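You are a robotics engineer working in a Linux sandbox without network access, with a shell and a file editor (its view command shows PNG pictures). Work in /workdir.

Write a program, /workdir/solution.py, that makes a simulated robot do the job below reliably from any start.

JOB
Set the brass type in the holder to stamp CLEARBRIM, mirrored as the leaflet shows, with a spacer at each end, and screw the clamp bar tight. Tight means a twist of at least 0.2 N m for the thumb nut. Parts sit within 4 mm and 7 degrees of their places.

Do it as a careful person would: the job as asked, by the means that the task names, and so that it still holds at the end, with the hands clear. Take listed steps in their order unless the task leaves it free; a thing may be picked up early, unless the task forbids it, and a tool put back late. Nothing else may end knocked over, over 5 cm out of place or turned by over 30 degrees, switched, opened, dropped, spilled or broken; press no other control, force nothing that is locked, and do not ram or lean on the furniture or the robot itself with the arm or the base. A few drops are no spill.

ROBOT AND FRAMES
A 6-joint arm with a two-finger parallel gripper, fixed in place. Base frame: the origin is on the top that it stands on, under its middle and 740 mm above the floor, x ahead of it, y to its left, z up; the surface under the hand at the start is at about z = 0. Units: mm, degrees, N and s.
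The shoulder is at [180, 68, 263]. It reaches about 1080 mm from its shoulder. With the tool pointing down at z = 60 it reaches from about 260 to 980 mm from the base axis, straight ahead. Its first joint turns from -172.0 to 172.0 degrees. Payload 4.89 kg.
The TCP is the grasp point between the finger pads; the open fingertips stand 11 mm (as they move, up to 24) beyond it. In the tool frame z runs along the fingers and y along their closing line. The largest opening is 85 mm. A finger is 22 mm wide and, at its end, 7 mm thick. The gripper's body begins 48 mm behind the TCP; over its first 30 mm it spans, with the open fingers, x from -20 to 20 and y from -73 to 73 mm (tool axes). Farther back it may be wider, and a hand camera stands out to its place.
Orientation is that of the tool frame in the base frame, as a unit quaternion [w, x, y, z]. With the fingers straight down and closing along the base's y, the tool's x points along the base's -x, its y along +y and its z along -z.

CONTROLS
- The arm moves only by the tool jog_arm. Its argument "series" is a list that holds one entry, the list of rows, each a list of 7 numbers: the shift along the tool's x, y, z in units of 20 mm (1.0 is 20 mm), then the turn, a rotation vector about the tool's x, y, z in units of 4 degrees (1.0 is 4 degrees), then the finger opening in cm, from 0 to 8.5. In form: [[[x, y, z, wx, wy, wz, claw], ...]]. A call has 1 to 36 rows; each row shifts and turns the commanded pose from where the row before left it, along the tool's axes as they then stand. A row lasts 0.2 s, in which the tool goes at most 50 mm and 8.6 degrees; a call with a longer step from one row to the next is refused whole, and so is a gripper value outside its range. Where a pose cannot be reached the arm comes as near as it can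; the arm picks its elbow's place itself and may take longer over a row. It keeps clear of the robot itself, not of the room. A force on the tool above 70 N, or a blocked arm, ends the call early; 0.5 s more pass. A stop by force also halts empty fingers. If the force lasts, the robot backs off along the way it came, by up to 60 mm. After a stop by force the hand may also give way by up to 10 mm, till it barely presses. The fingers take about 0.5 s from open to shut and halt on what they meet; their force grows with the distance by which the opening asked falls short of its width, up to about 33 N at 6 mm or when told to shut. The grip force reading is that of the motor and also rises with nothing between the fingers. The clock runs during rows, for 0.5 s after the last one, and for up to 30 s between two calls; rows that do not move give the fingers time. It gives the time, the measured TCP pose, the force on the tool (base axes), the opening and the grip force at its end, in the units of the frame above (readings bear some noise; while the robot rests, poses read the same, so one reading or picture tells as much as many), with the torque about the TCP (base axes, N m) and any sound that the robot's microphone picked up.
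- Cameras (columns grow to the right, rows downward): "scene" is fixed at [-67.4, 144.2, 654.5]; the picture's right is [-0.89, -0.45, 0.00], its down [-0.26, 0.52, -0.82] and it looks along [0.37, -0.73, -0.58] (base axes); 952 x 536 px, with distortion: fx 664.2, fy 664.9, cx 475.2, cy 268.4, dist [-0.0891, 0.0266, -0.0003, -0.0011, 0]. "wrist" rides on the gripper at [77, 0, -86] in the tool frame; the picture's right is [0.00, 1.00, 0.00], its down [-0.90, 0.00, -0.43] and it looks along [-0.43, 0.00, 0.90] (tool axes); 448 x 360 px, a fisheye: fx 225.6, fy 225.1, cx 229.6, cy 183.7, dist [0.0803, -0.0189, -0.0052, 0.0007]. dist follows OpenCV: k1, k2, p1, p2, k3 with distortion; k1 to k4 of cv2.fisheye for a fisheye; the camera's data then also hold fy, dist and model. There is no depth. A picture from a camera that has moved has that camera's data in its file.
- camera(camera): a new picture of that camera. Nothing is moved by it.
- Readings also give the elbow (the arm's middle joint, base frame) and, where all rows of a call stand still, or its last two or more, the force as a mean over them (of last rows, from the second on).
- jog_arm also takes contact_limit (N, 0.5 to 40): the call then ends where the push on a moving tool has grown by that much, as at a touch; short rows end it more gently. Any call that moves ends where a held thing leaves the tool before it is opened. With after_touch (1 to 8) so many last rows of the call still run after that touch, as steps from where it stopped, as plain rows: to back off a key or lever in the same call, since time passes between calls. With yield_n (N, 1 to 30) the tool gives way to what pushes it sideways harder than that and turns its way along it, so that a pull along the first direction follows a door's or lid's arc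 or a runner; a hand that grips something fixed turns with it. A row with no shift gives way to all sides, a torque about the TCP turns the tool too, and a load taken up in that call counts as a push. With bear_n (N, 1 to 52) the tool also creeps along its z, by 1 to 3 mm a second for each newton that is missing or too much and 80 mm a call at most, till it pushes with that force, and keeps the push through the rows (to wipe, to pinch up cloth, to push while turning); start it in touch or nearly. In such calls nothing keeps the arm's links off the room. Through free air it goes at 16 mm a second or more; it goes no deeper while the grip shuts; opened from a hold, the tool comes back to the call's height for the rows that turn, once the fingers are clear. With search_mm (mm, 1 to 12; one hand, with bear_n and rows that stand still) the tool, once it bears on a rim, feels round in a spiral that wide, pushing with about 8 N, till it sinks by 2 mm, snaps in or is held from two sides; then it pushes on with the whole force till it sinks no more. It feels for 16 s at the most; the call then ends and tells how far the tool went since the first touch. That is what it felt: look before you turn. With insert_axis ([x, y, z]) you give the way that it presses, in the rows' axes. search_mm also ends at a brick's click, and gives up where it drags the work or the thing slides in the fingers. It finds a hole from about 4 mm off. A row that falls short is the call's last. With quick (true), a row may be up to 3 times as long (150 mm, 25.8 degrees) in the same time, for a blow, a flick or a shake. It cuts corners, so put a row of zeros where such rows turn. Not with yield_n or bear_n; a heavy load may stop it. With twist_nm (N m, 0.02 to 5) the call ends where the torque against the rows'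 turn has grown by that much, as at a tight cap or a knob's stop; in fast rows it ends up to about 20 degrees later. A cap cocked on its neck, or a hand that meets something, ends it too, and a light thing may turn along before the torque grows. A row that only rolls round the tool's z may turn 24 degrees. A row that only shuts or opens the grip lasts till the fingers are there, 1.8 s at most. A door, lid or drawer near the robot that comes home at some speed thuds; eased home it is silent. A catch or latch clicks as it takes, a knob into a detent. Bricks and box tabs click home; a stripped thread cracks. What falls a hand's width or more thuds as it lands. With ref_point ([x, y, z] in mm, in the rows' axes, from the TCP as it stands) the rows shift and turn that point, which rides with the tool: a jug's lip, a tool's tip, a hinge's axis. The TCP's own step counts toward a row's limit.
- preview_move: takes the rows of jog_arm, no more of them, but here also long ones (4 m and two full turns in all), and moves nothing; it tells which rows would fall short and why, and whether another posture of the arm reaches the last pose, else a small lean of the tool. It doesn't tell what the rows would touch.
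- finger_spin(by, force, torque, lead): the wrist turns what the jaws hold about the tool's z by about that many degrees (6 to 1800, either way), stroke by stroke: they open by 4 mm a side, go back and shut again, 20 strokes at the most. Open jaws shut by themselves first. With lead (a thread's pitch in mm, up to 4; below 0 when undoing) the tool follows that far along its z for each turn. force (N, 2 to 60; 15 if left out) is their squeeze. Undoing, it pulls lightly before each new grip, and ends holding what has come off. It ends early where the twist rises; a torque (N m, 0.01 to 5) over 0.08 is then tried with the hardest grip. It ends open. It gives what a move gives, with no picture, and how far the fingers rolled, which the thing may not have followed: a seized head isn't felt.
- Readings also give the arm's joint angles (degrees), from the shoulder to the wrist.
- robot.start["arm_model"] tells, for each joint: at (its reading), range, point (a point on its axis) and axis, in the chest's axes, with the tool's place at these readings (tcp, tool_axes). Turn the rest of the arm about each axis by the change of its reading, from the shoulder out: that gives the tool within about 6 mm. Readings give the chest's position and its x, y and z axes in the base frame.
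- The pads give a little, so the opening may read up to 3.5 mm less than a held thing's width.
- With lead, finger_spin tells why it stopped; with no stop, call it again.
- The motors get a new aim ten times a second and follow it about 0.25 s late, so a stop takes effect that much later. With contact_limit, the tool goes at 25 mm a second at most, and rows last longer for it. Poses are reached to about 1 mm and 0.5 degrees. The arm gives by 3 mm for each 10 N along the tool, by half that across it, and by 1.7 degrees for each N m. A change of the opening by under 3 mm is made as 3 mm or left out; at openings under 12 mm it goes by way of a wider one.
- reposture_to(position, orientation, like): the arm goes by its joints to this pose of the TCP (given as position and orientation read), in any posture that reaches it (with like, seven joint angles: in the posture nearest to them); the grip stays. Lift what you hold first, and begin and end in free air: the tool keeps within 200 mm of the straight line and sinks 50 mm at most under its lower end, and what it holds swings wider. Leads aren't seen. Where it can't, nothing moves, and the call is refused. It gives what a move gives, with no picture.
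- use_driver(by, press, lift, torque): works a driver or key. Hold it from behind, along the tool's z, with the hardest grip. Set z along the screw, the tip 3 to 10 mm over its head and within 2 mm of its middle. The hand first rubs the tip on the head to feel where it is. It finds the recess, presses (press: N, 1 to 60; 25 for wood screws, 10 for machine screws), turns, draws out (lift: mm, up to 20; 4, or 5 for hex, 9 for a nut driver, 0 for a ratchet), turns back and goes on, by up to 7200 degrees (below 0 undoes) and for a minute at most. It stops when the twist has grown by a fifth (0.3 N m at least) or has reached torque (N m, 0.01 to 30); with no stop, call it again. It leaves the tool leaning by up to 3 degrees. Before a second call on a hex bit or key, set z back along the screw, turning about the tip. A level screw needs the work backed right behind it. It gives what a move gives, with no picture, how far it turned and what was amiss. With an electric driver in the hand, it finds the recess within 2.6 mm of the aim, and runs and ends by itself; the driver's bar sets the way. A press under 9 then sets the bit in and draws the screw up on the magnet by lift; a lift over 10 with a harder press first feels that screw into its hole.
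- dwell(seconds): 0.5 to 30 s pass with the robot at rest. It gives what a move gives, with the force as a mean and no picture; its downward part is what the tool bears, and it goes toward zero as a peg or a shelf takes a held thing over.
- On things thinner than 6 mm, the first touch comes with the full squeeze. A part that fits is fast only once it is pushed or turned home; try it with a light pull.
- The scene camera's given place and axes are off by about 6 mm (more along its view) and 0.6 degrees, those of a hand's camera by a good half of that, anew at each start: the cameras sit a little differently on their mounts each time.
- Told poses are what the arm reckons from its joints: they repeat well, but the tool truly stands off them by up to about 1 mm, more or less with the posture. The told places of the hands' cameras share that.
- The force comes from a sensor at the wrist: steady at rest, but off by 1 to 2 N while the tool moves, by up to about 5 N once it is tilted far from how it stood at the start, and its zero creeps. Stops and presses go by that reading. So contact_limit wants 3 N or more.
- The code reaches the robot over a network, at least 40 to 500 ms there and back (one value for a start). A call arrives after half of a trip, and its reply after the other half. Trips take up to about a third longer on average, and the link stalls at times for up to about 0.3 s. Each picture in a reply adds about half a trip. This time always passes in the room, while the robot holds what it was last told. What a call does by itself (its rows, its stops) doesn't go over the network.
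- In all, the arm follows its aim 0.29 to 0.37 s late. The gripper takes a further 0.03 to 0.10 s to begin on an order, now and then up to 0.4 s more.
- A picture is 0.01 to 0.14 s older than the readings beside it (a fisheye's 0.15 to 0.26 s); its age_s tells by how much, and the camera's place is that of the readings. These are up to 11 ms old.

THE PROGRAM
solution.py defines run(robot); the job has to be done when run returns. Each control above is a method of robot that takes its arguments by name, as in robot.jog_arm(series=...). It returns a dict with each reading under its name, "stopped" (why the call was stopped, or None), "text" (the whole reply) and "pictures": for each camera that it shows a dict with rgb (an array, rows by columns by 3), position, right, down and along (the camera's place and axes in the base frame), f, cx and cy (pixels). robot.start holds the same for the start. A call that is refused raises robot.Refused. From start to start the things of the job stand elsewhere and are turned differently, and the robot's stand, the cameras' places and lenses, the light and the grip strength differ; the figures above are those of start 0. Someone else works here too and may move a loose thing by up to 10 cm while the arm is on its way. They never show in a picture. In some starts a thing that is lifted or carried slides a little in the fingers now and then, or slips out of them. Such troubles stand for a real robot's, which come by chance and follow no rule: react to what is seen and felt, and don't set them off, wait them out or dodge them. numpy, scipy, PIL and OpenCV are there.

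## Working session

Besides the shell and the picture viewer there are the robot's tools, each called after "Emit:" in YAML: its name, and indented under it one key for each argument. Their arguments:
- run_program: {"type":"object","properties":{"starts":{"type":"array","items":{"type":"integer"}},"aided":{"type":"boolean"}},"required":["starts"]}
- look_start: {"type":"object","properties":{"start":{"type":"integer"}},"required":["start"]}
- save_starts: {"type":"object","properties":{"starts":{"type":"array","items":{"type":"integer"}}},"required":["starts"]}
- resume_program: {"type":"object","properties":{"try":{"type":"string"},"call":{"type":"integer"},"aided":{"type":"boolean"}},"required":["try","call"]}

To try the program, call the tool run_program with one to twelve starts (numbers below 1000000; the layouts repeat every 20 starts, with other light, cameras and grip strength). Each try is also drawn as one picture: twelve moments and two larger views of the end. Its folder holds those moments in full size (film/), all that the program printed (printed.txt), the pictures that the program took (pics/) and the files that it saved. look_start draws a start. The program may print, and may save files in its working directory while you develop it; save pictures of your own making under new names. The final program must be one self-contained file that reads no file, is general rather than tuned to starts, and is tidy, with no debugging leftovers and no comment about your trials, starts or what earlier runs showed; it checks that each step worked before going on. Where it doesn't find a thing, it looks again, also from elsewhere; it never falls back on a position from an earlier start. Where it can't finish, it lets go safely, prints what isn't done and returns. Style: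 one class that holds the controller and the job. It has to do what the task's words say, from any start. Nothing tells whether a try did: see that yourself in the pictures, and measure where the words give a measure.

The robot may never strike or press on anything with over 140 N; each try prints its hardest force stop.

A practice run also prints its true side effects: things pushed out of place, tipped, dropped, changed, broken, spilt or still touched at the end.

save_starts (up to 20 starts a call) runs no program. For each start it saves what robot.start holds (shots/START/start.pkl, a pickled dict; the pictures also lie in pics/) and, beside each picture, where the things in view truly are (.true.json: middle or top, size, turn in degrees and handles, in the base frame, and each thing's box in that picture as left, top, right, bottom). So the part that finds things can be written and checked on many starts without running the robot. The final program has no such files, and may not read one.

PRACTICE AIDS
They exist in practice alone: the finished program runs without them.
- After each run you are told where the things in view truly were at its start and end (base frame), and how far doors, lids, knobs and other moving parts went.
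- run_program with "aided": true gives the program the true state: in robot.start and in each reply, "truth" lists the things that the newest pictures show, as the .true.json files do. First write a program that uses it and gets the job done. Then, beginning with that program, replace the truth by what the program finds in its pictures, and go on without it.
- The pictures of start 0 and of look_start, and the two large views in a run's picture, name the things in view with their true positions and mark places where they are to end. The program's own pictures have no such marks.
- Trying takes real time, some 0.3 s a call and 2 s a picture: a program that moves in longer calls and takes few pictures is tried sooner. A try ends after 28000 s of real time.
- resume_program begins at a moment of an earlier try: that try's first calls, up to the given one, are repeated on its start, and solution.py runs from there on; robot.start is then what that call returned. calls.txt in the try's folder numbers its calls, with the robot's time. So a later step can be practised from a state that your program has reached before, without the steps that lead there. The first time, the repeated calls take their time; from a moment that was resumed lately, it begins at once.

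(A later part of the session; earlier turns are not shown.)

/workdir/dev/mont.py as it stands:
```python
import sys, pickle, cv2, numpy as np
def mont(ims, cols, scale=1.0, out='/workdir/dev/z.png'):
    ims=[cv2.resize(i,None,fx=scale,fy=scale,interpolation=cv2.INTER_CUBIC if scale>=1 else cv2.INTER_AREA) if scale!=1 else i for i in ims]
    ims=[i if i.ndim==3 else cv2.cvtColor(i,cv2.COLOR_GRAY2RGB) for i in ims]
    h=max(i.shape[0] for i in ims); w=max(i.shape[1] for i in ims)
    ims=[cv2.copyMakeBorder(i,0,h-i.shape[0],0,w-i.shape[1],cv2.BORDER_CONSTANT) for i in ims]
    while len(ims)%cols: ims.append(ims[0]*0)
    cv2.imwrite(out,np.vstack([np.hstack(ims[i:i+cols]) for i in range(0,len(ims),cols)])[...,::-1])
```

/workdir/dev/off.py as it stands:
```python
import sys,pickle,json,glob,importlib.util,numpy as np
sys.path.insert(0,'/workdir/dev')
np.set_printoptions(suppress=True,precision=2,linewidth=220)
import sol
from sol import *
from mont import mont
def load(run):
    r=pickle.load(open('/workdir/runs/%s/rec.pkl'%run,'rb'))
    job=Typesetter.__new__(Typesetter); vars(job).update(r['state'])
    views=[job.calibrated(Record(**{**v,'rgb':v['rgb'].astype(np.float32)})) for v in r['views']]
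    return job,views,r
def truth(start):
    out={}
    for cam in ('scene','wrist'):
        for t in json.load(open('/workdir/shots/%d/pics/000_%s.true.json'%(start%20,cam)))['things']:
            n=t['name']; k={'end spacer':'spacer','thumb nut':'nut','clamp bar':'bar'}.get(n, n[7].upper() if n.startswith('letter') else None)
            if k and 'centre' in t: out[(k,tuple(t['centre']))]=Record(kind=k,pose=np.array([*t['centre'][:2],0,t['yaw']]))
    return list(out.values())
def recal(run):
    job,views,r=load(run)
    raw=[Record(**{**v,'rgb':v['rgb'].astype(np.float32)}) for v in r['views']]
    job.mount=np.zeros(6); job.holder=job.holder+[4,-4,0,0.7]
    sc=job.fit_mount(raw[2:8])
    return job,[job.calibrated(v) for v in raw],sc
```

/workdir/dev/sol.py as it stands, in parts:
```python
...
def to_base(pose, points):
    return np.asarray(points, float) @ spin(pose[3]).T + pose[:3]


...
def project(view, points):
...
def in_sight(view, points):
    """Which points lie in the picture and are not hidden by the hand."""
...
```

```bash
cd /workdir/dev; cat > t25.py <<'E'
from off import *
job,views,r=load('034_start138')
ims=[]
for i in range(109,150):
    v=views[i]; p=to_base(job.holder,[70,9,40])
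    if in_sight(v,p[None])[0] and np.linalg.norm(v.origin-p)<260:
        x,y=project(v,p[None])[0].astype(int)
        im=cv2.copyMakeBorder(v.rgb.astype(np.uint8),50,50,50,50,0)[y:y+100,x:x+100]
        im=cv2.resize(im,None,fx=1.6,fy=1.6,interpolation=cv2.INTER_CUBIC); cv2.putText(im,str(i),(3,16),0,0.6,(255,0,0),2); ims.append(im)
ims=ims[:18]+[ims[0]*0]*(18-len(ims[:18]))
cv2.imwrite('z.png',np.vstack([np.hstack(ims[k:k+6]) for k in (0,6,12)])[...,::-1])
E
python3 t25.py; cd ../runs; sed -n 1585,1625p 034_start136/log.txt | grep -v preview | cut -c1-250
```

```text
   #891 jog_arm t=1399 [421.3, -165.7, 73.2] F [0.1, -0.1, -0.5] Tz -0.03 gap 13.6  
   #892 jog_arm t=1400 [421.3, -165.7, 73.1] F [0.2, -0.2, -0.2] Tz -0.02 gap 37.6  
   #893 jog_arm{'contact_limit': 5} t=1402 [421.3, -165.9, 60.8] F [0.1, -0.2, 0.5] Tz -0.02 gap 37.6  
< nut_height 5.90 
> twist [900.00 0.25 1.00] 
   #894 finger_spin{'by': 900.0, 'force': 15, 'torque': 0.25, 'lead': 1.0} t=1463 [421.2, -165.7, 57.5] F [0.0, 0.0, 0.3] Tz -0.02 gap 38.5  {'fingers rolled': 900.0, 'strokes': 6}
< twist False 
> nut_height [<nut [ 420.95 -165.99   26.3   180.  ]>] 
   #895 jog_arm t=1465 [421.4, -165.6, 89.7] F [0.1, -0.3, 0.1] Tz -0.04 gap 35.6  
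   #896 jog_arm t=1466 [421.5, -165.6, 89.6] F [0.3, -0.2, -0.4] Tz -0.04 gap 35.6  
   #897 jog_arm t=1467 [421.5, -165.6, 89.6] F [0.1, -0.2, -0.4] Tz -0.04 gap 13.6  
> touch_down [45.50 8.70] 
   #898 jog_arm{'contact_limit': 5} t=1469 [421.6, -166.0, 72.8] F [0.0, 0.4, 0.5] Tz -0.02 gap 13.6  
   #899 jog_arm{'contact_limit': 3} t=1473 [421.5, -166.0, 66.7] F [0.0, 0.0, 1.0] Tz -0.02 gap 13.6 stopped in row 16: the force on the tool changed by as much as was ask {'stopped in row 16': "the force on the tool changed by as much as was asked; 
   #900 jog_arm{'contact_limit': 3} t=1474 [421.5, -166.0, 66.7] F [0.0, 0.1, 1.3] Tz -0.01 gap 13.6 stopped in row 4: the force on the tool changed by as much as was aske {'stopped in row 4': "the force on the tool changed by as much as was asked; t
< touch_down -2.80 
   #901 jog_arm t=1475 [421.5, -165.9, 70.9] F [0.1, -0.4, -0.1] Tz -0.04 gap 13.6  
   #902 jog_arm t=1476 [421.5, -166.0, 70.9] F [0.2, -0.3, -0.3] Tz -0.04 gap 37.6  
   #903 jog_arm{'contact_limit': 5} t=1478 [421.5, -166.1, 58.6] F [0.1, -0.2, 0.5] Tz -0.02 gap 37.6  
< nut_height 3.40 
> twist [900.00 0.25 1.00] 
   #904 finger_spin{'by': 900.0, 'force': 15, 'torque': 0.25, 'lead': 1.0} t=1534 [421.2, -166.0, 55.3] F [1.9, 0.6, 0.1] Tz 0.0 gap 24.0 the force on the tool passed its limit at 70 N (the readings are from  {'stops so far': '1, the hardest at 70 N'
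< twist False 
> nut_height [<nut [ 420.95 -165.99   26.3   180.  ]>] 
   #905 jog_arm t=1535 [420.8, -165.9, 89.3] F [0.2, -0.6, -0.3] Tz -0.02 gap 36.3  {'stops so far': '1, the hardest at 70 N'}
   #906 jog_arm t=1540 [420.7, -165.7, 89.0] F [0.1, -0.2, -0.2] Tz -0.02 gap 36.3  {'stops so far': '1, the hardest at 70 N'}
   #907 jog_arm t=1541 [420.7, -165.7, 89.0] F [0.0, -0.2, -0.3] Tz -0.02 gap 14.3  {'stops so far': '1, the hardest at 70 N'}
> touch_down [45.50 8.70] 
   #908 jog_arm{'contact_limit': 5} t=1543 [421.0, -166.0, 73.2] F [0.3, -0.6, 0.4] Tz 0.0 gap 14.3  {'stops so far': '1, the hardest at 70 N'}
   #909 jog_arm{'contact_limit': 3} t=1548 [421.1, -166.1, 64.8] F [0.2, -0.7, 0.9] Tz 0.02 gap 14.3 stopped in row 20: the force on the tool changed by as much as was ask {'stops so far': '1, the hardest at 70 N', 'stopped in row 20': "the force on 
   #910 jog_arm{'contact_limit': 3} t=1550 [421.1, -166.1, 64.8] F [0.3, -0.8, 0.9] Tz 0.01 gap 14.3 stopped in row 4: the force on the tool changed by as much as was aske {'stops so far': '1, the hardest at 70 N', 'stopped in row 4': "the force on t
< touch_down -4.70 
   #911 jog_arm t=1551 [421.0, -165.8, 68.7] F [0.1, -0.9, -0.1] Tz -0.03 gap 14.3  {'stops so far': '1, the hardest at 70 N'}
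   #912 jog_arm t=1552 [421.1, -165.8, 68.7] F [-0.2, -0.9, -0.1] Tz -0.03 gap 38.5  {'stops so far': '1, the hardest at 70 N'}
   #913 jog_arm{'contact_limit': 5} t=1554 [421.2, -165.9, 56.5] F [0.1, -0.1, 0.3] Tz 0.01 gap 38.5  {'stops so far': '1, the hardest at 70 N'}
< nut_height 1.50 
> twist [900.00 0.25 1.00] 
   #914 finger_spin{'by': 900.0, 'force': 15, 'torque': 0.25, 'lead': 1.0} t=1609 [421.4, -166.1, 54.8] F [0.3, -0.7, 0.1] Tz -0.01 gap 39.2 the twist at the wrist rose to the torque asked for {'stops so far': '1, the hardest at 70 N', 'fingers rolle
< twist True 
> nut_height [<nut [ 420.95 -165.99   26.3   180.  ]>] 
   #915 jog_arm t=1610 [421.2, -166.0, 88.8] F [0.0, -0.3, -0.3] Tz -0.02 gap 36.3  {'stops so far': '1, the hardest at 70 N'}
```

View /workdir/dev/z.png

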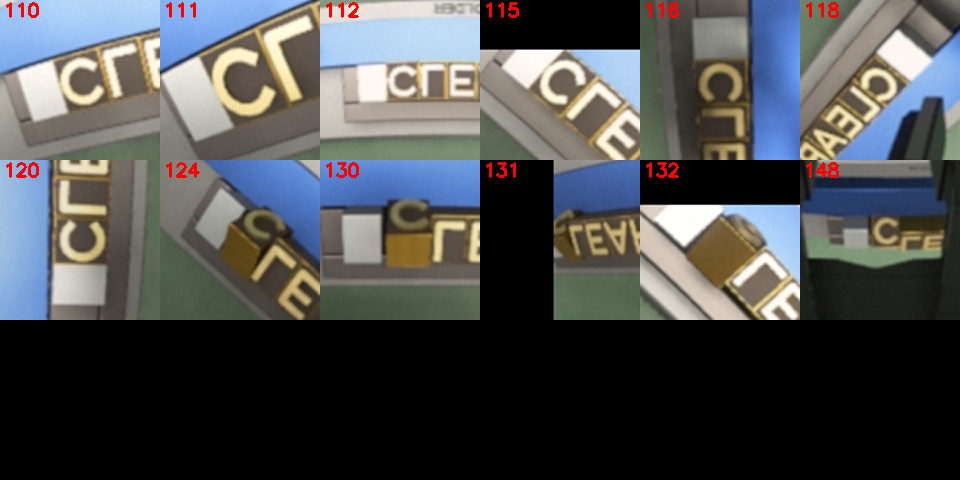

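```bash
cd /workdir/runs; sed -n 1606p 034_start136/log.txt | cut -c100-700; echo; for d in 034_start*; do echo "$d $(grep -E "finger_spin|< nut_height" $d/log.txt | sed -E 's/.*nut_height (.*)/h\1/; s/.*t=[0-9]+ \[[^,]*, [^,]*, ([0-9.]+)\] F \[[^,]*, [^,]*, ([-0-9.]+)\].*rolled.: ([0-9]+).*/(z\1 r\3)/' | tr -d '\n' | cut -c1-260)"; done
```

```text
5.3] F [1.9, 0.6, 0.1] Tz 0.0 gap 24.0 the force on the tool passed its limit at 70 N (the readings are from  {'stops so far': '1, the hardest at 70 N', 'fingers rolled': 740.0, 'strokes': 5}

034_start124 h6.30 (z58.1 r890)h3.60 (z55.2 r890)h1.20 (z54.8 r371)h0.20 (z54.2 r0)h6.10 (z57.8 r890)h3.80 (z55.4 r890)h1.20 (z55.6 r401)h-0.00 (z54.5 r6)
034_start125 h5.80 (z57.7 r900)h3.60 (z55.2 r900)h0.90 (z54.6 r401)h-0.10 (z55.0 r0)h6.00 (z58.5 r900)h3.50 (z56.6 r900)h1.10 (z55.2 r381)h-0.30 (z54.5 r60)
034_start126 h6.00 (z58.3 r900)h3.40 (z54.7 r900)h1.10 (z54.5 r329)h0.00 (z55.0 r8)h6.00 (z59.0 r900)h3.70 (z56.5 r900)h1.20 (z54.5 r381)h0.30 (z54.7 r0)
034_start127 h5.90 (z58.4 r900)h3.50 (z55.9 r900)h0.90 (z54.9 r393)h-0.10 (z54.5 r47)h6.10 (z57.6 r900)h3.50 (z56.4 r900)h1.10 (z54.5 r383)h-0.00 (z55.0 r35)
034_start128 h6.00 (z57.9 r900)h3.30 (z55.3 r900)h0.90 (z55.2 r340)h0.10 (z55.3 r9)h5.80 (z58.4 r900)h3.20 (z56.1 r900)h0.70 (z55.4 r383)h-0.30 (z54.0 r21)
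034_start129 h6.20 (z57.8 r900)h3.70 (z55.6 r900)h1.00 (z54.0 r339)h0.20 (z55.0 r14)h6.00 (z57.8 r900)h3.50 (z54.9 r900)h0.70 (z54.4 r382)h0.00 (z54.6 r60)
034_start130 h6.00 (z58.9 r900)h3.50 (z55.3 r900)h0.90 (z54.9 r389)h0.10 (z55.1 r11)h6.20 (z58.2 r900)h3.60 (z55.4 r900)h1.10 (z54.9 r379)h0.00 (z54.9 r20)
034_start131 h6.40 (z57.3 r900)h3.50 (z55.4 r900)h1.20 (z54.5 r337)h0.00 (z54.5 r20)h6.00 (z57.7 r900)h3.20 (z55.1 r900)h1.10 (z54.2 r381)h0.20 (z54.6 r8)
034_start136 h5.90 (z57.5 r900)h3.40 (z55.3 r740)h1.50 (z54.8 r562)h-0.10 (z54.9 r60)h6.00 (z59.3 r900)h3.40 (z55.3 r900)h0.80 (z54.4 r361)h-0.20 (z54.9 r60)
034_start137 h6.30 (z56.9 r900)h4.00 (z55.5 r900)h1.50 (z54.2 r394)h0.20 (z54.5 r21)h5.70 (z59.3 r900)h3.40 (z56.1 r900)h0.80 (z53.3 r362)h-0.00 (z54.1 r0)
034_start138 h6.20 (z57.2 r900)h3.70 (z55.8 r900)h1.20 (z55.6 r345)h0.10 (z55.0 r13)h6.10 (z57.3 r900)h3.60 (z55.7 r900)h0.90 (z55.2 r361)h0.00 (z54.2 r29)
034_start139 h5.70 (z58.0 r900)h3.10 (z55.1 r900)h0.70 (z54.5 r381)h-0.30 (z55.0 r0)h5.30 (z57.5 r900)h3.10 (z55.6 r900)h0.60 (z55.4 r371)h-0.50 (z54.9 r0)
```

```bash
cd /workdir/dev; cat > ../solution.py <<'E'
def run(robot):
    print({k: robot.start[k] for k in ('position', 'orientation', 'joint angles', 'finger_gap')})
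    r = robot.finger_spin(by=900.0, force=15, torque=0.25, lead=1.0)
    print(r['text'])
    robot.camera(camera='wrist'); robot.camera(camera='scene')
E
```

```text
(no output)
```

Emit:
resume_program:
  try: "034_start136"
  call: 903

```text
start 136: the program ran to its end; ended at 1534 s after 3 calls; force stops 1, the hardest at 70 N; side effects: ft nut1 is still touched; picture: runs/035_start136/film.png
truly, at the start (base frame, mm): end spacer middle [791.0, -244.0, 10.0], turned -132.0 degrees; letter c type middle [329.0, -39.0, 12.0], turned -59.0 degrees; letter l type middle [747.0, -159.0, 12.0], turned -141.0 degrees; letter e type middle [742.0, -233.0, 12.0], turned 153.0 degrees; letter a type middle [677.0, -251.0, 12.0], turned -50.0 degrees; letter r type middle [443.0, -82.0, 12.0], turned -41.0 degrees; letter b type middle [574.0, -117.0, 12.0], turned 120.0 degrees; letter r type middle [328.0, -223.0, 12.0], turned -84.0 degrees; letter i type middle [733.0, -68.0, 12.0], turned 138.0 degrees; letter m type middle [489.0, -70.0, 12.0], turned 152.0 degrees; end spacer middle [367.0, -162.0, 10.0], turned 82.0 degrees; clamp bar middle [554.0, 34.0, 6.0], turned 175.0 degrees; thumb nut middle [174.0, -266.0, 7.0], turned -165.0 degrees; thumb nut middle [557.0, -275.0, 7.0], turned -100.0 degrees; leaflet middle [703.0, -492.0, 133.0], turned 178.0 degrees; proof card middle [320.0, -409.0, 72.0], turned -180.0 degrees
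truly, at the end (base frame, mm): end spacer middle [634.0, -190.0, 28.0], turned -180.0 degrees; letter c type middle [480.0, -190.0, 30.0], turned -180.0 degrees; letter l type middle [497.0, -190.0, 30.0], turned -180.0 degrees; letter e type middle [512.0, -190.0, 30.0], turned -180.0 degrees; letter a type middle [530.0, -190.0, 30.0], turned -180.0 degrees; letter r type middle [549.0, -190.0, 30.0], turned -180.0 degrees; letter b type middle [566.0, -190.0, 30.0], turned -180.0 degrees; letter r type middle [583.0, -190.0, 30.0], turned -180.0 degrees; letter i type middle [597.0, -190.0, 30.0], turned -180.0 degrees; letter m type middle [615.0, -190.0, 30.0], turned -180.0 degrees; end spacer middle [463.0, -190.0, 28.0], turned -180.0 degrees; clamp bar middle [550.0, -166.0, 20.0], turned -180.0 degrees; thumb nut middle [421.0, -166.0, 34.0], turned -178.0 degrees; letter t type middle [325.0, -145.0, 12.0], turned -180.0 degrees; letter p type middle [637.0, -85.0, 12.0], turned 176.0 degrees; proof card middle [320.0, -409.0, 72.0], turned -180.0 degrees
{'position': [421.6, -166.2, 58.5], 'orientation': [0.0, 1.0, -0.002, -0.002], 'joint angles': [-44.3, 18.3, 0.0, 140.5, 158.8, 90.1, 135.9], 'finger_gap': 37.6}
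time: 1533.6
position: [421.2, -165.9, 55.2]
orientation: [-0.004, 0.177, 0.984, 0.002]
ft_force: [1.9, 0.6, 0.1]
torque: [0.04, 0.0, 0.0]
finger_gap: 24.0
gripper_force: 26.7
joint angles: [-44.3, 19.0, 0.0, 140.3, 158.8, 90.1, -24.0]
elbow: [164.1, -92.0, 665.0]
chest position: [0.2, -0.2, 263.1]
chest axes: [[1.0, 0.0, 0.0], [0.0, 1.0, 0.0], [0.0, 0.0, 1.0]]
stops so far: 1, the hardest at 70 N
stopped: the force on the tool passed its limit at 70 N (the readings are from after the stop); the commanded pose is now the measured one
fingers rolled: 740.0
strokes: 5
```

```bash
cd /workdir/runs/035_start136; ls pics film; python3 - <<'E'
import cv2,glob,numpy as np
w=cv2.imread(sorted(glob.glob('pics/*wrist.png'))[-1]); s=cv2.imread(sorted(glob.glob('pics/*scene.png'))[-1])
w=cv2.resize(w,None,fx=536/360,fy=536/360)
cv2.imwrite('/workdir/dev/z.png',np.hstack([s,w]))
E
```

```text
film:
00_0s.png
01_42s.png
02_107s.png
03_155s.png
04_271s.png
05_391s.png
06_495s.png
07_688s.png
08_944s.png
09_1161s.png
10_1370s.png
11_1534s.png

pics:
960_wrist.json
960_wrist.png
961_scene.json
961_scene.png
```

View /workdir/dev/z.png

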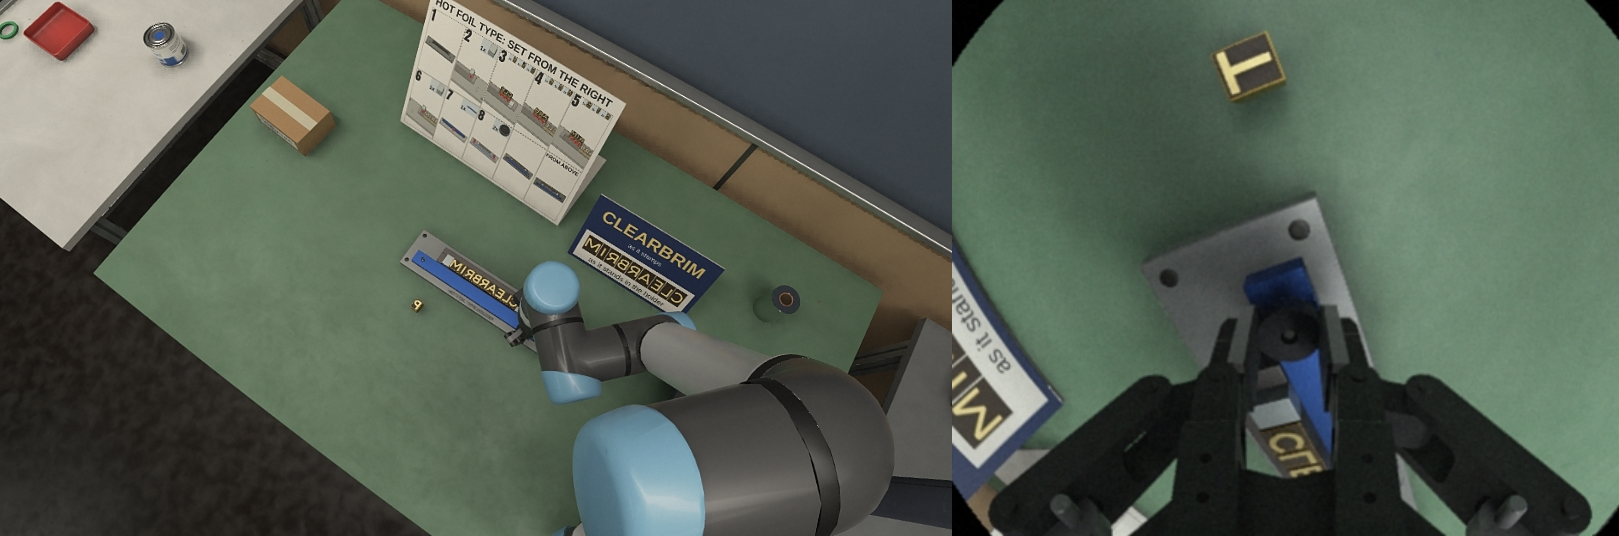

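```bash
cd /workdir/dev; ls; wc -l p*.py; cat p3_arm.py
```

```text
a.txt
b.txt
bak1
bak2
bak3
bak4
base.py
build.sh
cam.py
cases.py
chaos.py
cov.py
e1.py
e2.py
e3.py
e4.py
ed.py
geo.py
geo2.py
geo5.pkl
glyphfit.py
lg.sh
m0.png
m1.png
mont.py
off.py
p1_head.py
p2_scan.py
p2b_body.py
p3_arm.py
p4_job.py
rows.pkl
sm.py
sol.py
sol_before.py
t1.py
t10.py
t11.py
t12.py
t13.py
t14.py
t15.py
t16.py
t17.py
t18.py
t19.py
t2.py
t20.py
t21.py
t22.py
t23.py
t24.py
t25.py
t3.py
t4.py
t5.py
t6.py
t7.py
t8.py
t9.py
tidy1.py
wrap.py
x1.py
x_b.py
x_chaos.py
x_drop.py
x_n.py
x_r.py
z.png
z2.png
  393 p1_head.py
  211 p2_scan.py
  207 p2b_body.py
  299 p3_arm.py
  593 p4_job.py
 1703 total


class Typesetter:
    """Drives the arm and does the job."""

    def __init__(self, robot):
        self.robot = robot
        self.accept(robot.start)
        self.aim, self.aim_axes, self.gap = self.tip, self.axes, min(robot.start["finger_gap"], 85.0)
        model = robot.start["arm_model"]
        self.hub = np.array(robot.start["chest position"]) + model["point"][0]
        self.arm_offset = float(np.dot(np.subtract(model["tcp"], model["point"][0]), model["axis"][1]))
        self.lens_axes = self.axes.T @ read_picture(robot.start["pictures"]["wrist"]).axes
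        self.lens_at, self.lens_bias, self.mount = LENS_AT, np.zeros(3), np.zeros(6)
        self.holder = None
        self.cards = np.full(201, 300.0)
        self.things, self.places = [], []
        self.held = self.lost = None
        self.blocked, self.top_way = [], UP

    # ------------------------------------------------------------ motion

    def accept(self, reply):
        w, x, y, z = reply["orientation"]
        self.reply = reply
        self.axes = Rotation.from_quat([x, y, z, w]).as_matrix()
        self.tip = np.array(reply["position"], float) + TIP * self.axes[:, 2]
        return reply

    def heading(self, tip):
        """Direction of the arm's plane for this tip."""
        x, y = tip[:2] - self.hub[:2]
        return math.degrees(math.atan2(y, x) - math.asin(self.arm_offset / max(math.hypot(x, y), 200)))

    def wrist_angle(self, tip, yaw):
        return wrap(self.heading(tip) - yaw + 180)

    def overturn(self, tip, yaw):
        """What has to be added to this yaw to bring it within the wrist's range."""
        wrist = self.wrist_angle(tip, yaw)
        return wrist - np.clip(wrist, -WRIST_RANGE, WRIST_RANGE)

    def hand_axes(self, tip, yaw, lean=0.0):
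        """Axes nearest to this yaw that the wrist allows, with the wrist leaning towards the middle of the bench."""
        axes = pointing_down(yaw + self.overturn(tip, yaw))
        if not lean:
            return axes
        about = np.cross(UP, to_base(self.holder, [0, -150, 0]) - tip)
        return turn(lean * about / (np.linalg.norm(about) + 1e-6)) @ axes

    def rows(self, start, end, stride, sweep=8.0):
        """Rows along a straight line between two (tip, axes); the hand turns the way that the wrist allows."""
        (origin, first), (tip, axes) = start, end
        swing = wrap(self.heading(tip) - self.heading(origin))
        swing -= self.wrist_angle(tip, yaw_of(axes)) - self.wrist_angle(origin, yaw_of(first))
        tilt = turn_between(first, spin(-swing) @ axes)
        count = math.ceil(max(np.linalg.norm(tip - origin) / stride, (abs(swing) + np.linalg.norm(tilt)) / sweep, 1))
        frames = [spin(swing * i / count) @ first @ turn(tilt * i / count) for i in range(count + 1)]
        places = [origin + (tip - origin) * i / count - TIP * frames[i][:, 2] for i in range(count + 1)]
        return [[*((places[i + 1] - places[i]) @ frames[i] / 20).tolist(),
                 *(turn_between(frames[i], frames[i + 1]) / 4).tolist(), self.gap / 10] for i in range(count)]

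    def headroom(self, tip, axes, span, gap, without=None):
        """How far the hand and the wrist's housings are above what stands under them."""
        wrist = tip - WRIST_BACK * axes[:, 2]
        across = spin(self.heading(wrist))[:, 1]
        link = wrist + WRIST_LINK * unit(np.cross(across, axes[:, 2]))
        underside = WRIST_RADIUS * (grid(1, 1, 1).reshape(-1, 3) - UP)
        housings = np.array([wrist, link, link - 1.3 * WRIST_LINK * across])[:, None] + underside
        points = np.vstack([tip + hand_points(span, gap) @ axes.T, *housings])
        return np.min(points[:, 2] - self.tops(points, without))

    def move(self, tip, axes=None, stride=40.0, touch=None):
        """Moves the tip; with touch, only till it meets that force. Tells whether it was stopped."""
        tip, axes = np.array(tip, float), self.aim_axes if axes is None else axes
        rows = self.rows((self.aim, self.aim_axes), (tip, axes), stride)
        options = {} if touch is None else {"contact_limit": touch}
        for first in range(0, len(rows), 36):
            stopped = self.accept(self.robot.jog_arm(series=[rows[first:first + 36]], **options))["stopped"]
            if stopped or "short by" in self.reply["text"]:
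                break
        far = np.linalg.norm(tip - self.aim) > 30
        trust = 1.0 if stopped or np.linalg.norm(self.tip - tip) > 3 else 0.4 if far else 0.0
        self.aim = tip + trust * (self.tip - tip)
        self.aim_axes = axes @ turn(trust * turn_between(axes, self.axes))
        if self.held and (self.reply["finger_gap"] < 8 or "left the tool" in (stopped or "")):
            raise RuntimeError(f"the {self.held.kind} slipped in the fingers")
        return bool(stopped)

    def ahead(self, step):
        """The aim shifted along the holder's axes."""
        return self.aim + spin(self.holder[3]) @ step

    def feel(self, tip):
        """Creeps towards a tip and tells whether something is in the way, which takes two stops at one place."""
        for _ in range(6):
            before = self.tip
            if not self.move(tip, stride=0.5, touch=3):
                return False
            if math.dist(before, self.tip) < 0.8:
                break
        return True

    def lower_to(self, height):
        """Goes straight down; tells whether something is in the way."""
        tip = [*self.aim[:2], height]
        return self.move(tip, stride=3, touch=5) and self.feel(tip)

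    def bear_down(self, force):
        """Presses down with this force, feeling round in a small spiral for a way to sink."""
        self.accept(self.robot.jog_arm(series=[[[0] * 6 + [self.gap / 10]] * 5], bear_n=force, search_mm=3))
        self.aim, self.aim_axes = self.tip, self.axes

    def open_to(self, gap):
        self.gap = float(gap)
        self.move(self.aim)
        return self.reply["finger_gap"]

    def route(self, tip, axes, level):
        """Stops that lead up, across and down. The hand swings round neither near the cards nor leaning far over."""
        level = max(level, tip[2])
        leaving, arriving = [([*self.aim[:2], level], self.aim_axes)], [([*tip[:2], level], axes)]
        far = np.linalg.norm(turn_between(self.aim_axes, axes)) > 20 or math.dist(self.aim[:2], tip[:2]) > 100
        for way in (leaving, arriving) if far and self.holder is not None else ():
            end, facing = way[0]
            x, y, _ = to_local(self.holder, end)
            inward = [*to_base(self.holder, [np.clip(x, -210, 210), min(y, 30), 0])[:2], level]
            leaning = facing[2, 0] > 0.6
            if y > 60 or leaning and math.dist(end, inward) > 1:
                way.append((inward, facing))
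            if leaning:
                way.append((inward, pointing_down(yaw_of(facing), 30)))
        stops = leaving[int(self.aim[2] > level - 4):] + arriving[::-1] + [(tip, axes)] * int(level - tip[2] > 0.5)
        return [(np.array(stop, float), facing) for stop, facing in stops]

    def reaches(self, tip, axes, level=HOVER):
        poses = [(self.aim, self.aim_axes), *self.route(tip, axes, level)]
        rows = [row for start, end in zip(poses, poses[1:]) for row in self.rows(start, end, 80, 25)]
        return "would fall short" not in self.robot.preview_move(series=[rows[:36]])

    def travel(self, tip, axes, stride=40.0, level=HOVER):
        for stop, facing in self.route(tip, axes, level):
            if self.move(stop, facing, stride):
                raise RuntimeError("the arm met something on its way")

    def touch_down(self, height, play=2.5):
        """Lowers the tip till it meets what should stop it at this height; gives how much higher that was."""
        early = self.aim[2] > height + 3.5 and self.lower_to(height + 3)
        return self.tip[2] - height if early or self.feel([*self.aim[:2], height - play]) else -math.inf

    # ------------------------------------------------------------ looking

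    def raw_look(self):
        view = read_picture(self.robot.camera(camera="wrist")["pictures"]["wrist"])
        return changed(view, gap=self.reply["finger_gap"], told_tip=self.tip, told_axes=self.axes)

    def calibrated(self, view, mount=None):
        origin, tool = view.origin - self.lens_bias, view.axes @ self.lens_axes.T
        view = changed(view, origin=origin, tool=tool, tip=origin + tool @ (TIP * UP - self.lens_at))
        return remounted(view, self.mount if mount is None else mount)

    def look(self):
        return self.calibrated(self.raw_look())

    def go_look(self, x, y, height, side):
        """Takes the camera over a place in the holder's frame, on the given side of the tip."""
        yaw = self.holder[3] + side
        tip = to_base(self.holder, [x, y, height]) - LENS_AT[0] * spin(yaw)[:, 0]
        choices = [self.hand_axes(tip, yaw, lean) for lean in (0, 7, 14)]
        self.travel(tip, next((axes for axes in choices[:-1] if self.reaches(tip, axes)), choices[-1]))

    def find_holder(self):
        """Finds the holder roughly from afar and confirms it with the wrist camera."""
        high = max(self.aim[2], 300.0)
        self.move([*self.aim[:2], high])
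        self.open_to(40)
        scene = read_picture(self.robot.start["pictures"]["scene"])
        middle = scene.origin - scene.axes[:, 2] * scene.origin[2] / scene.axes[2, 2]
        for swing in (0, 30, -30, 15):
            if swing:
                out = middle[:2] - self.hub[:2]
                aside = spin(swing) @ np.array([*out * 480 / np.linalg.norm(out), 0]) + [*self.hub[:2], high]
                self.travel(aside, pointing_down(self.heading(aside) + 180))
                scene = read_picture(self.robot.camera(camera="scene")["pictures"]["scene"])
            score, pose = max((search_holder(view, middle, 700, 4, range(0, 360, 4)) for view in (scene, self.look())),
                              key=lambda found: found[0])
            if score < 0.62:
                continue
            over = to_base(pose, [0, 20, high])
            self.travel(over, self.hand_axes(over, pose[3] - 90))
            yaws = pose[3] + np.array([*range(-6, 7), *range(174, 187)])
            score, pose = search_holder(self.look(), pose, 260, 2, yaws)
            if score > 0.7:
                self.holder = pose
                return
        raise RuntimeError("the holder was not found")

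    def calibrate(self):
        """Finds the holder's exact pose together with how the wrist camera sits on its mount."""
        shots = []
        for station in ((0, -10, 130, -90), (-125, -25, HOVER, -90), (125, -25, HOVER, -90),
                        (125, 25, HOVER, 90), (-125, 25, HOVER, 90), (0, 10, 130, 90)):
            self.go_look(*station)
            shots.append(self.raw_look())
        self.fit_lens(shots)
        self.fit_mount(shots)
        self.open_to(14)
        over = to_base(self.holder, [0, -24, HOVER])
        self.travel(over, self.hand_axes(over, self.holder[3] + 90))
        higher = self.touch_down(self.holder[2] + PLATE_TOP, 4)
        self.move(over)
        self.open_to(40)
        self.holder[2] += higher if abs(higher) < 3 else 0
        if self.fit_mount(shots) < 0.6:
            raise RuntimeError("the holder's edges were not made out")
        for shot in shots:
            self.notice(self.calibrated(shot))

    def fit_lens(self, shots):
        """The told camera place is the told hand's plus a fixed part and a bias in the base frame."""
        self.lens_axes = Rotation.from_matrix([shot.told_axes.T @ shot.axes for shot in shots]).mean().as_matrix()
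        terms = [np.hstack([shot.axes @ self.lens_axes.T, np.eye(3)]) for shot in shots]
        offsets = [shot.origin - shot.told_tip + TIP * shot.told_axes[:, 2] - term[:, :3] @ LENS_AT
                   for shot, term in zip(shots, terms)]
        both = np.linalg.lstsq(np.vstack([*terms, 0.1 * np.eye(6)]), np.concatenate([*offsets, np.zeros(6)]))[0]
        self.lens_at, self.lens_bias = LENS_AT + both[:3], both[3:]

    def fit_mount(self, shots):
        outline = OUTLINE["holder"]
        poses = [align([self.calibrated(shot)], outline, self.holder, 16, (-1, 0, 1)) for shot in shots]
        for reach in (5, 5, 4, 2.5, 1.5):
            edges = [find_edges(self.calibrated(shot), outline, pose, reach) for shot, pose in zip(shots, poses)]

            def errors(values):
                pose = np.array([*values[:2], self.holder[2], values[2]])
                misses = [edge_errors(self.calibrated(shot, values[3:]), found, pose)
                          for shot, found in zip(shots, edges)]
                return np.concatenate([*misses, values[3:] * np.repeat([0.1, 1.0], 3)])

            result = least_squares(errors, [*self.holder[[0, 1, 3]], *self.mount], loss="cauchy", f_scale=0.25 * reach)
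            self.holder[[0, 1, 3]], self.mount = result.x[:3], result.x[3:]
            poses = [self.holder] * len(shots)
        return agreement(result.fun[:-6], edges)

    # ------------------------------------------------------------ what lies where

    def card_at(self, x):
        return self.cards[np.clip(np.rint(np.asarray(x) / 5).astype(int) + 100, 0, 200)]

    def forget(self, thing):
        self.things = [other for other in self.things if other is not thing]

    def filled_at(self, point):
        return any(place.filled and place.kind != "bar" and math.dist(place.pose[:2], point[:2]) < 12
                   for place in self.places)

    def notice(self, view):
        """Takes what a view shows into the list of loose things."""
        self.cards = np.minimum(self.cards, card_front(view, self.holder))
        for thing in self.things:
            top = to_base(thing.pose, grid(3, 3, 3, SIZE[thing.kind][2] - 2))
            if thing.kind != "bar" and in_sight(view, top).all() and is_bench(view, top).mean() > 0.5:
                self.forget(thing)
        for thing in scan(view, self.holder, upright_guesses):
            x, y, _ = to_local(self.holder, thing.pose[:3])
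            if y < self.card_at(x) + 5 and not self.filled_at(thing.pose):
                self.things = [old for old in self.things
                               if old.kind == "bar" or math.dist(old.pose[:2], thing.pose[:2]) > 11]
                self.things.append(changed(thing, view=view))

    def parts(self):
        """The loose things and those already in their places."""
        return self.things + [place for place in self.places if place.filled]

    def solids(self):
        """The kinds and corners of all that is known to stand here."""
        solids = [(thing.kind, corners_of(body_of(thing))) for thing in self.parts()]
        blocks = [("plate", 0, 0, *PLATE_HALF, 0),
                  ("wall", 0, (SLOT_BACK + WALL_BACK) / 2, WALL_END, (WALL_BACK - SLOT_BACK) / 2, WALL_TOP)]
        for side in (-1, 1):
            blocks += [("wall", side * (SLOT_END + WALL_END) / 2, 9, (WALL_END - SLOT_END) / 2, 11, WALL_TOP),
                       ("nut", side * STUD_X, STUD_Y, 2.8, 2.8, STUD_TOP)]
        for kind, x, y, half_x, half_y, z in blocks:
            corners = itertools.product((x - half_x, x + half_x), (y - half_y, y + half_y), (PLATE_TOP, z))
            solids.append((kind, to_base(self.holder, list(corners))))
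        return solids

    def tops(self, points, without=None):
        """The height of what stands at the points."""
        local = to_local(self.holder, points)
        top = np.maximum(holder_top(local), (local[..., 1] - self.card_at(local[..., 0])) / CARD_SLOPE) + self.holder[2]
        for thing in self.parts():
            width, depth, height = SIZE[thing.kind]
            local = to_local(thing.pose, points)
            if thing is not without:
                inside = within(local, width / 2, -depth / 2, depth / 2)
                inside &= thing.kind != "nut" or np.hypot(local[..., 0], local[..., 1]) < width / 2
                top = np.where(inside, np.maximum(top, thing.pose[2] + height), top)
        return top
```

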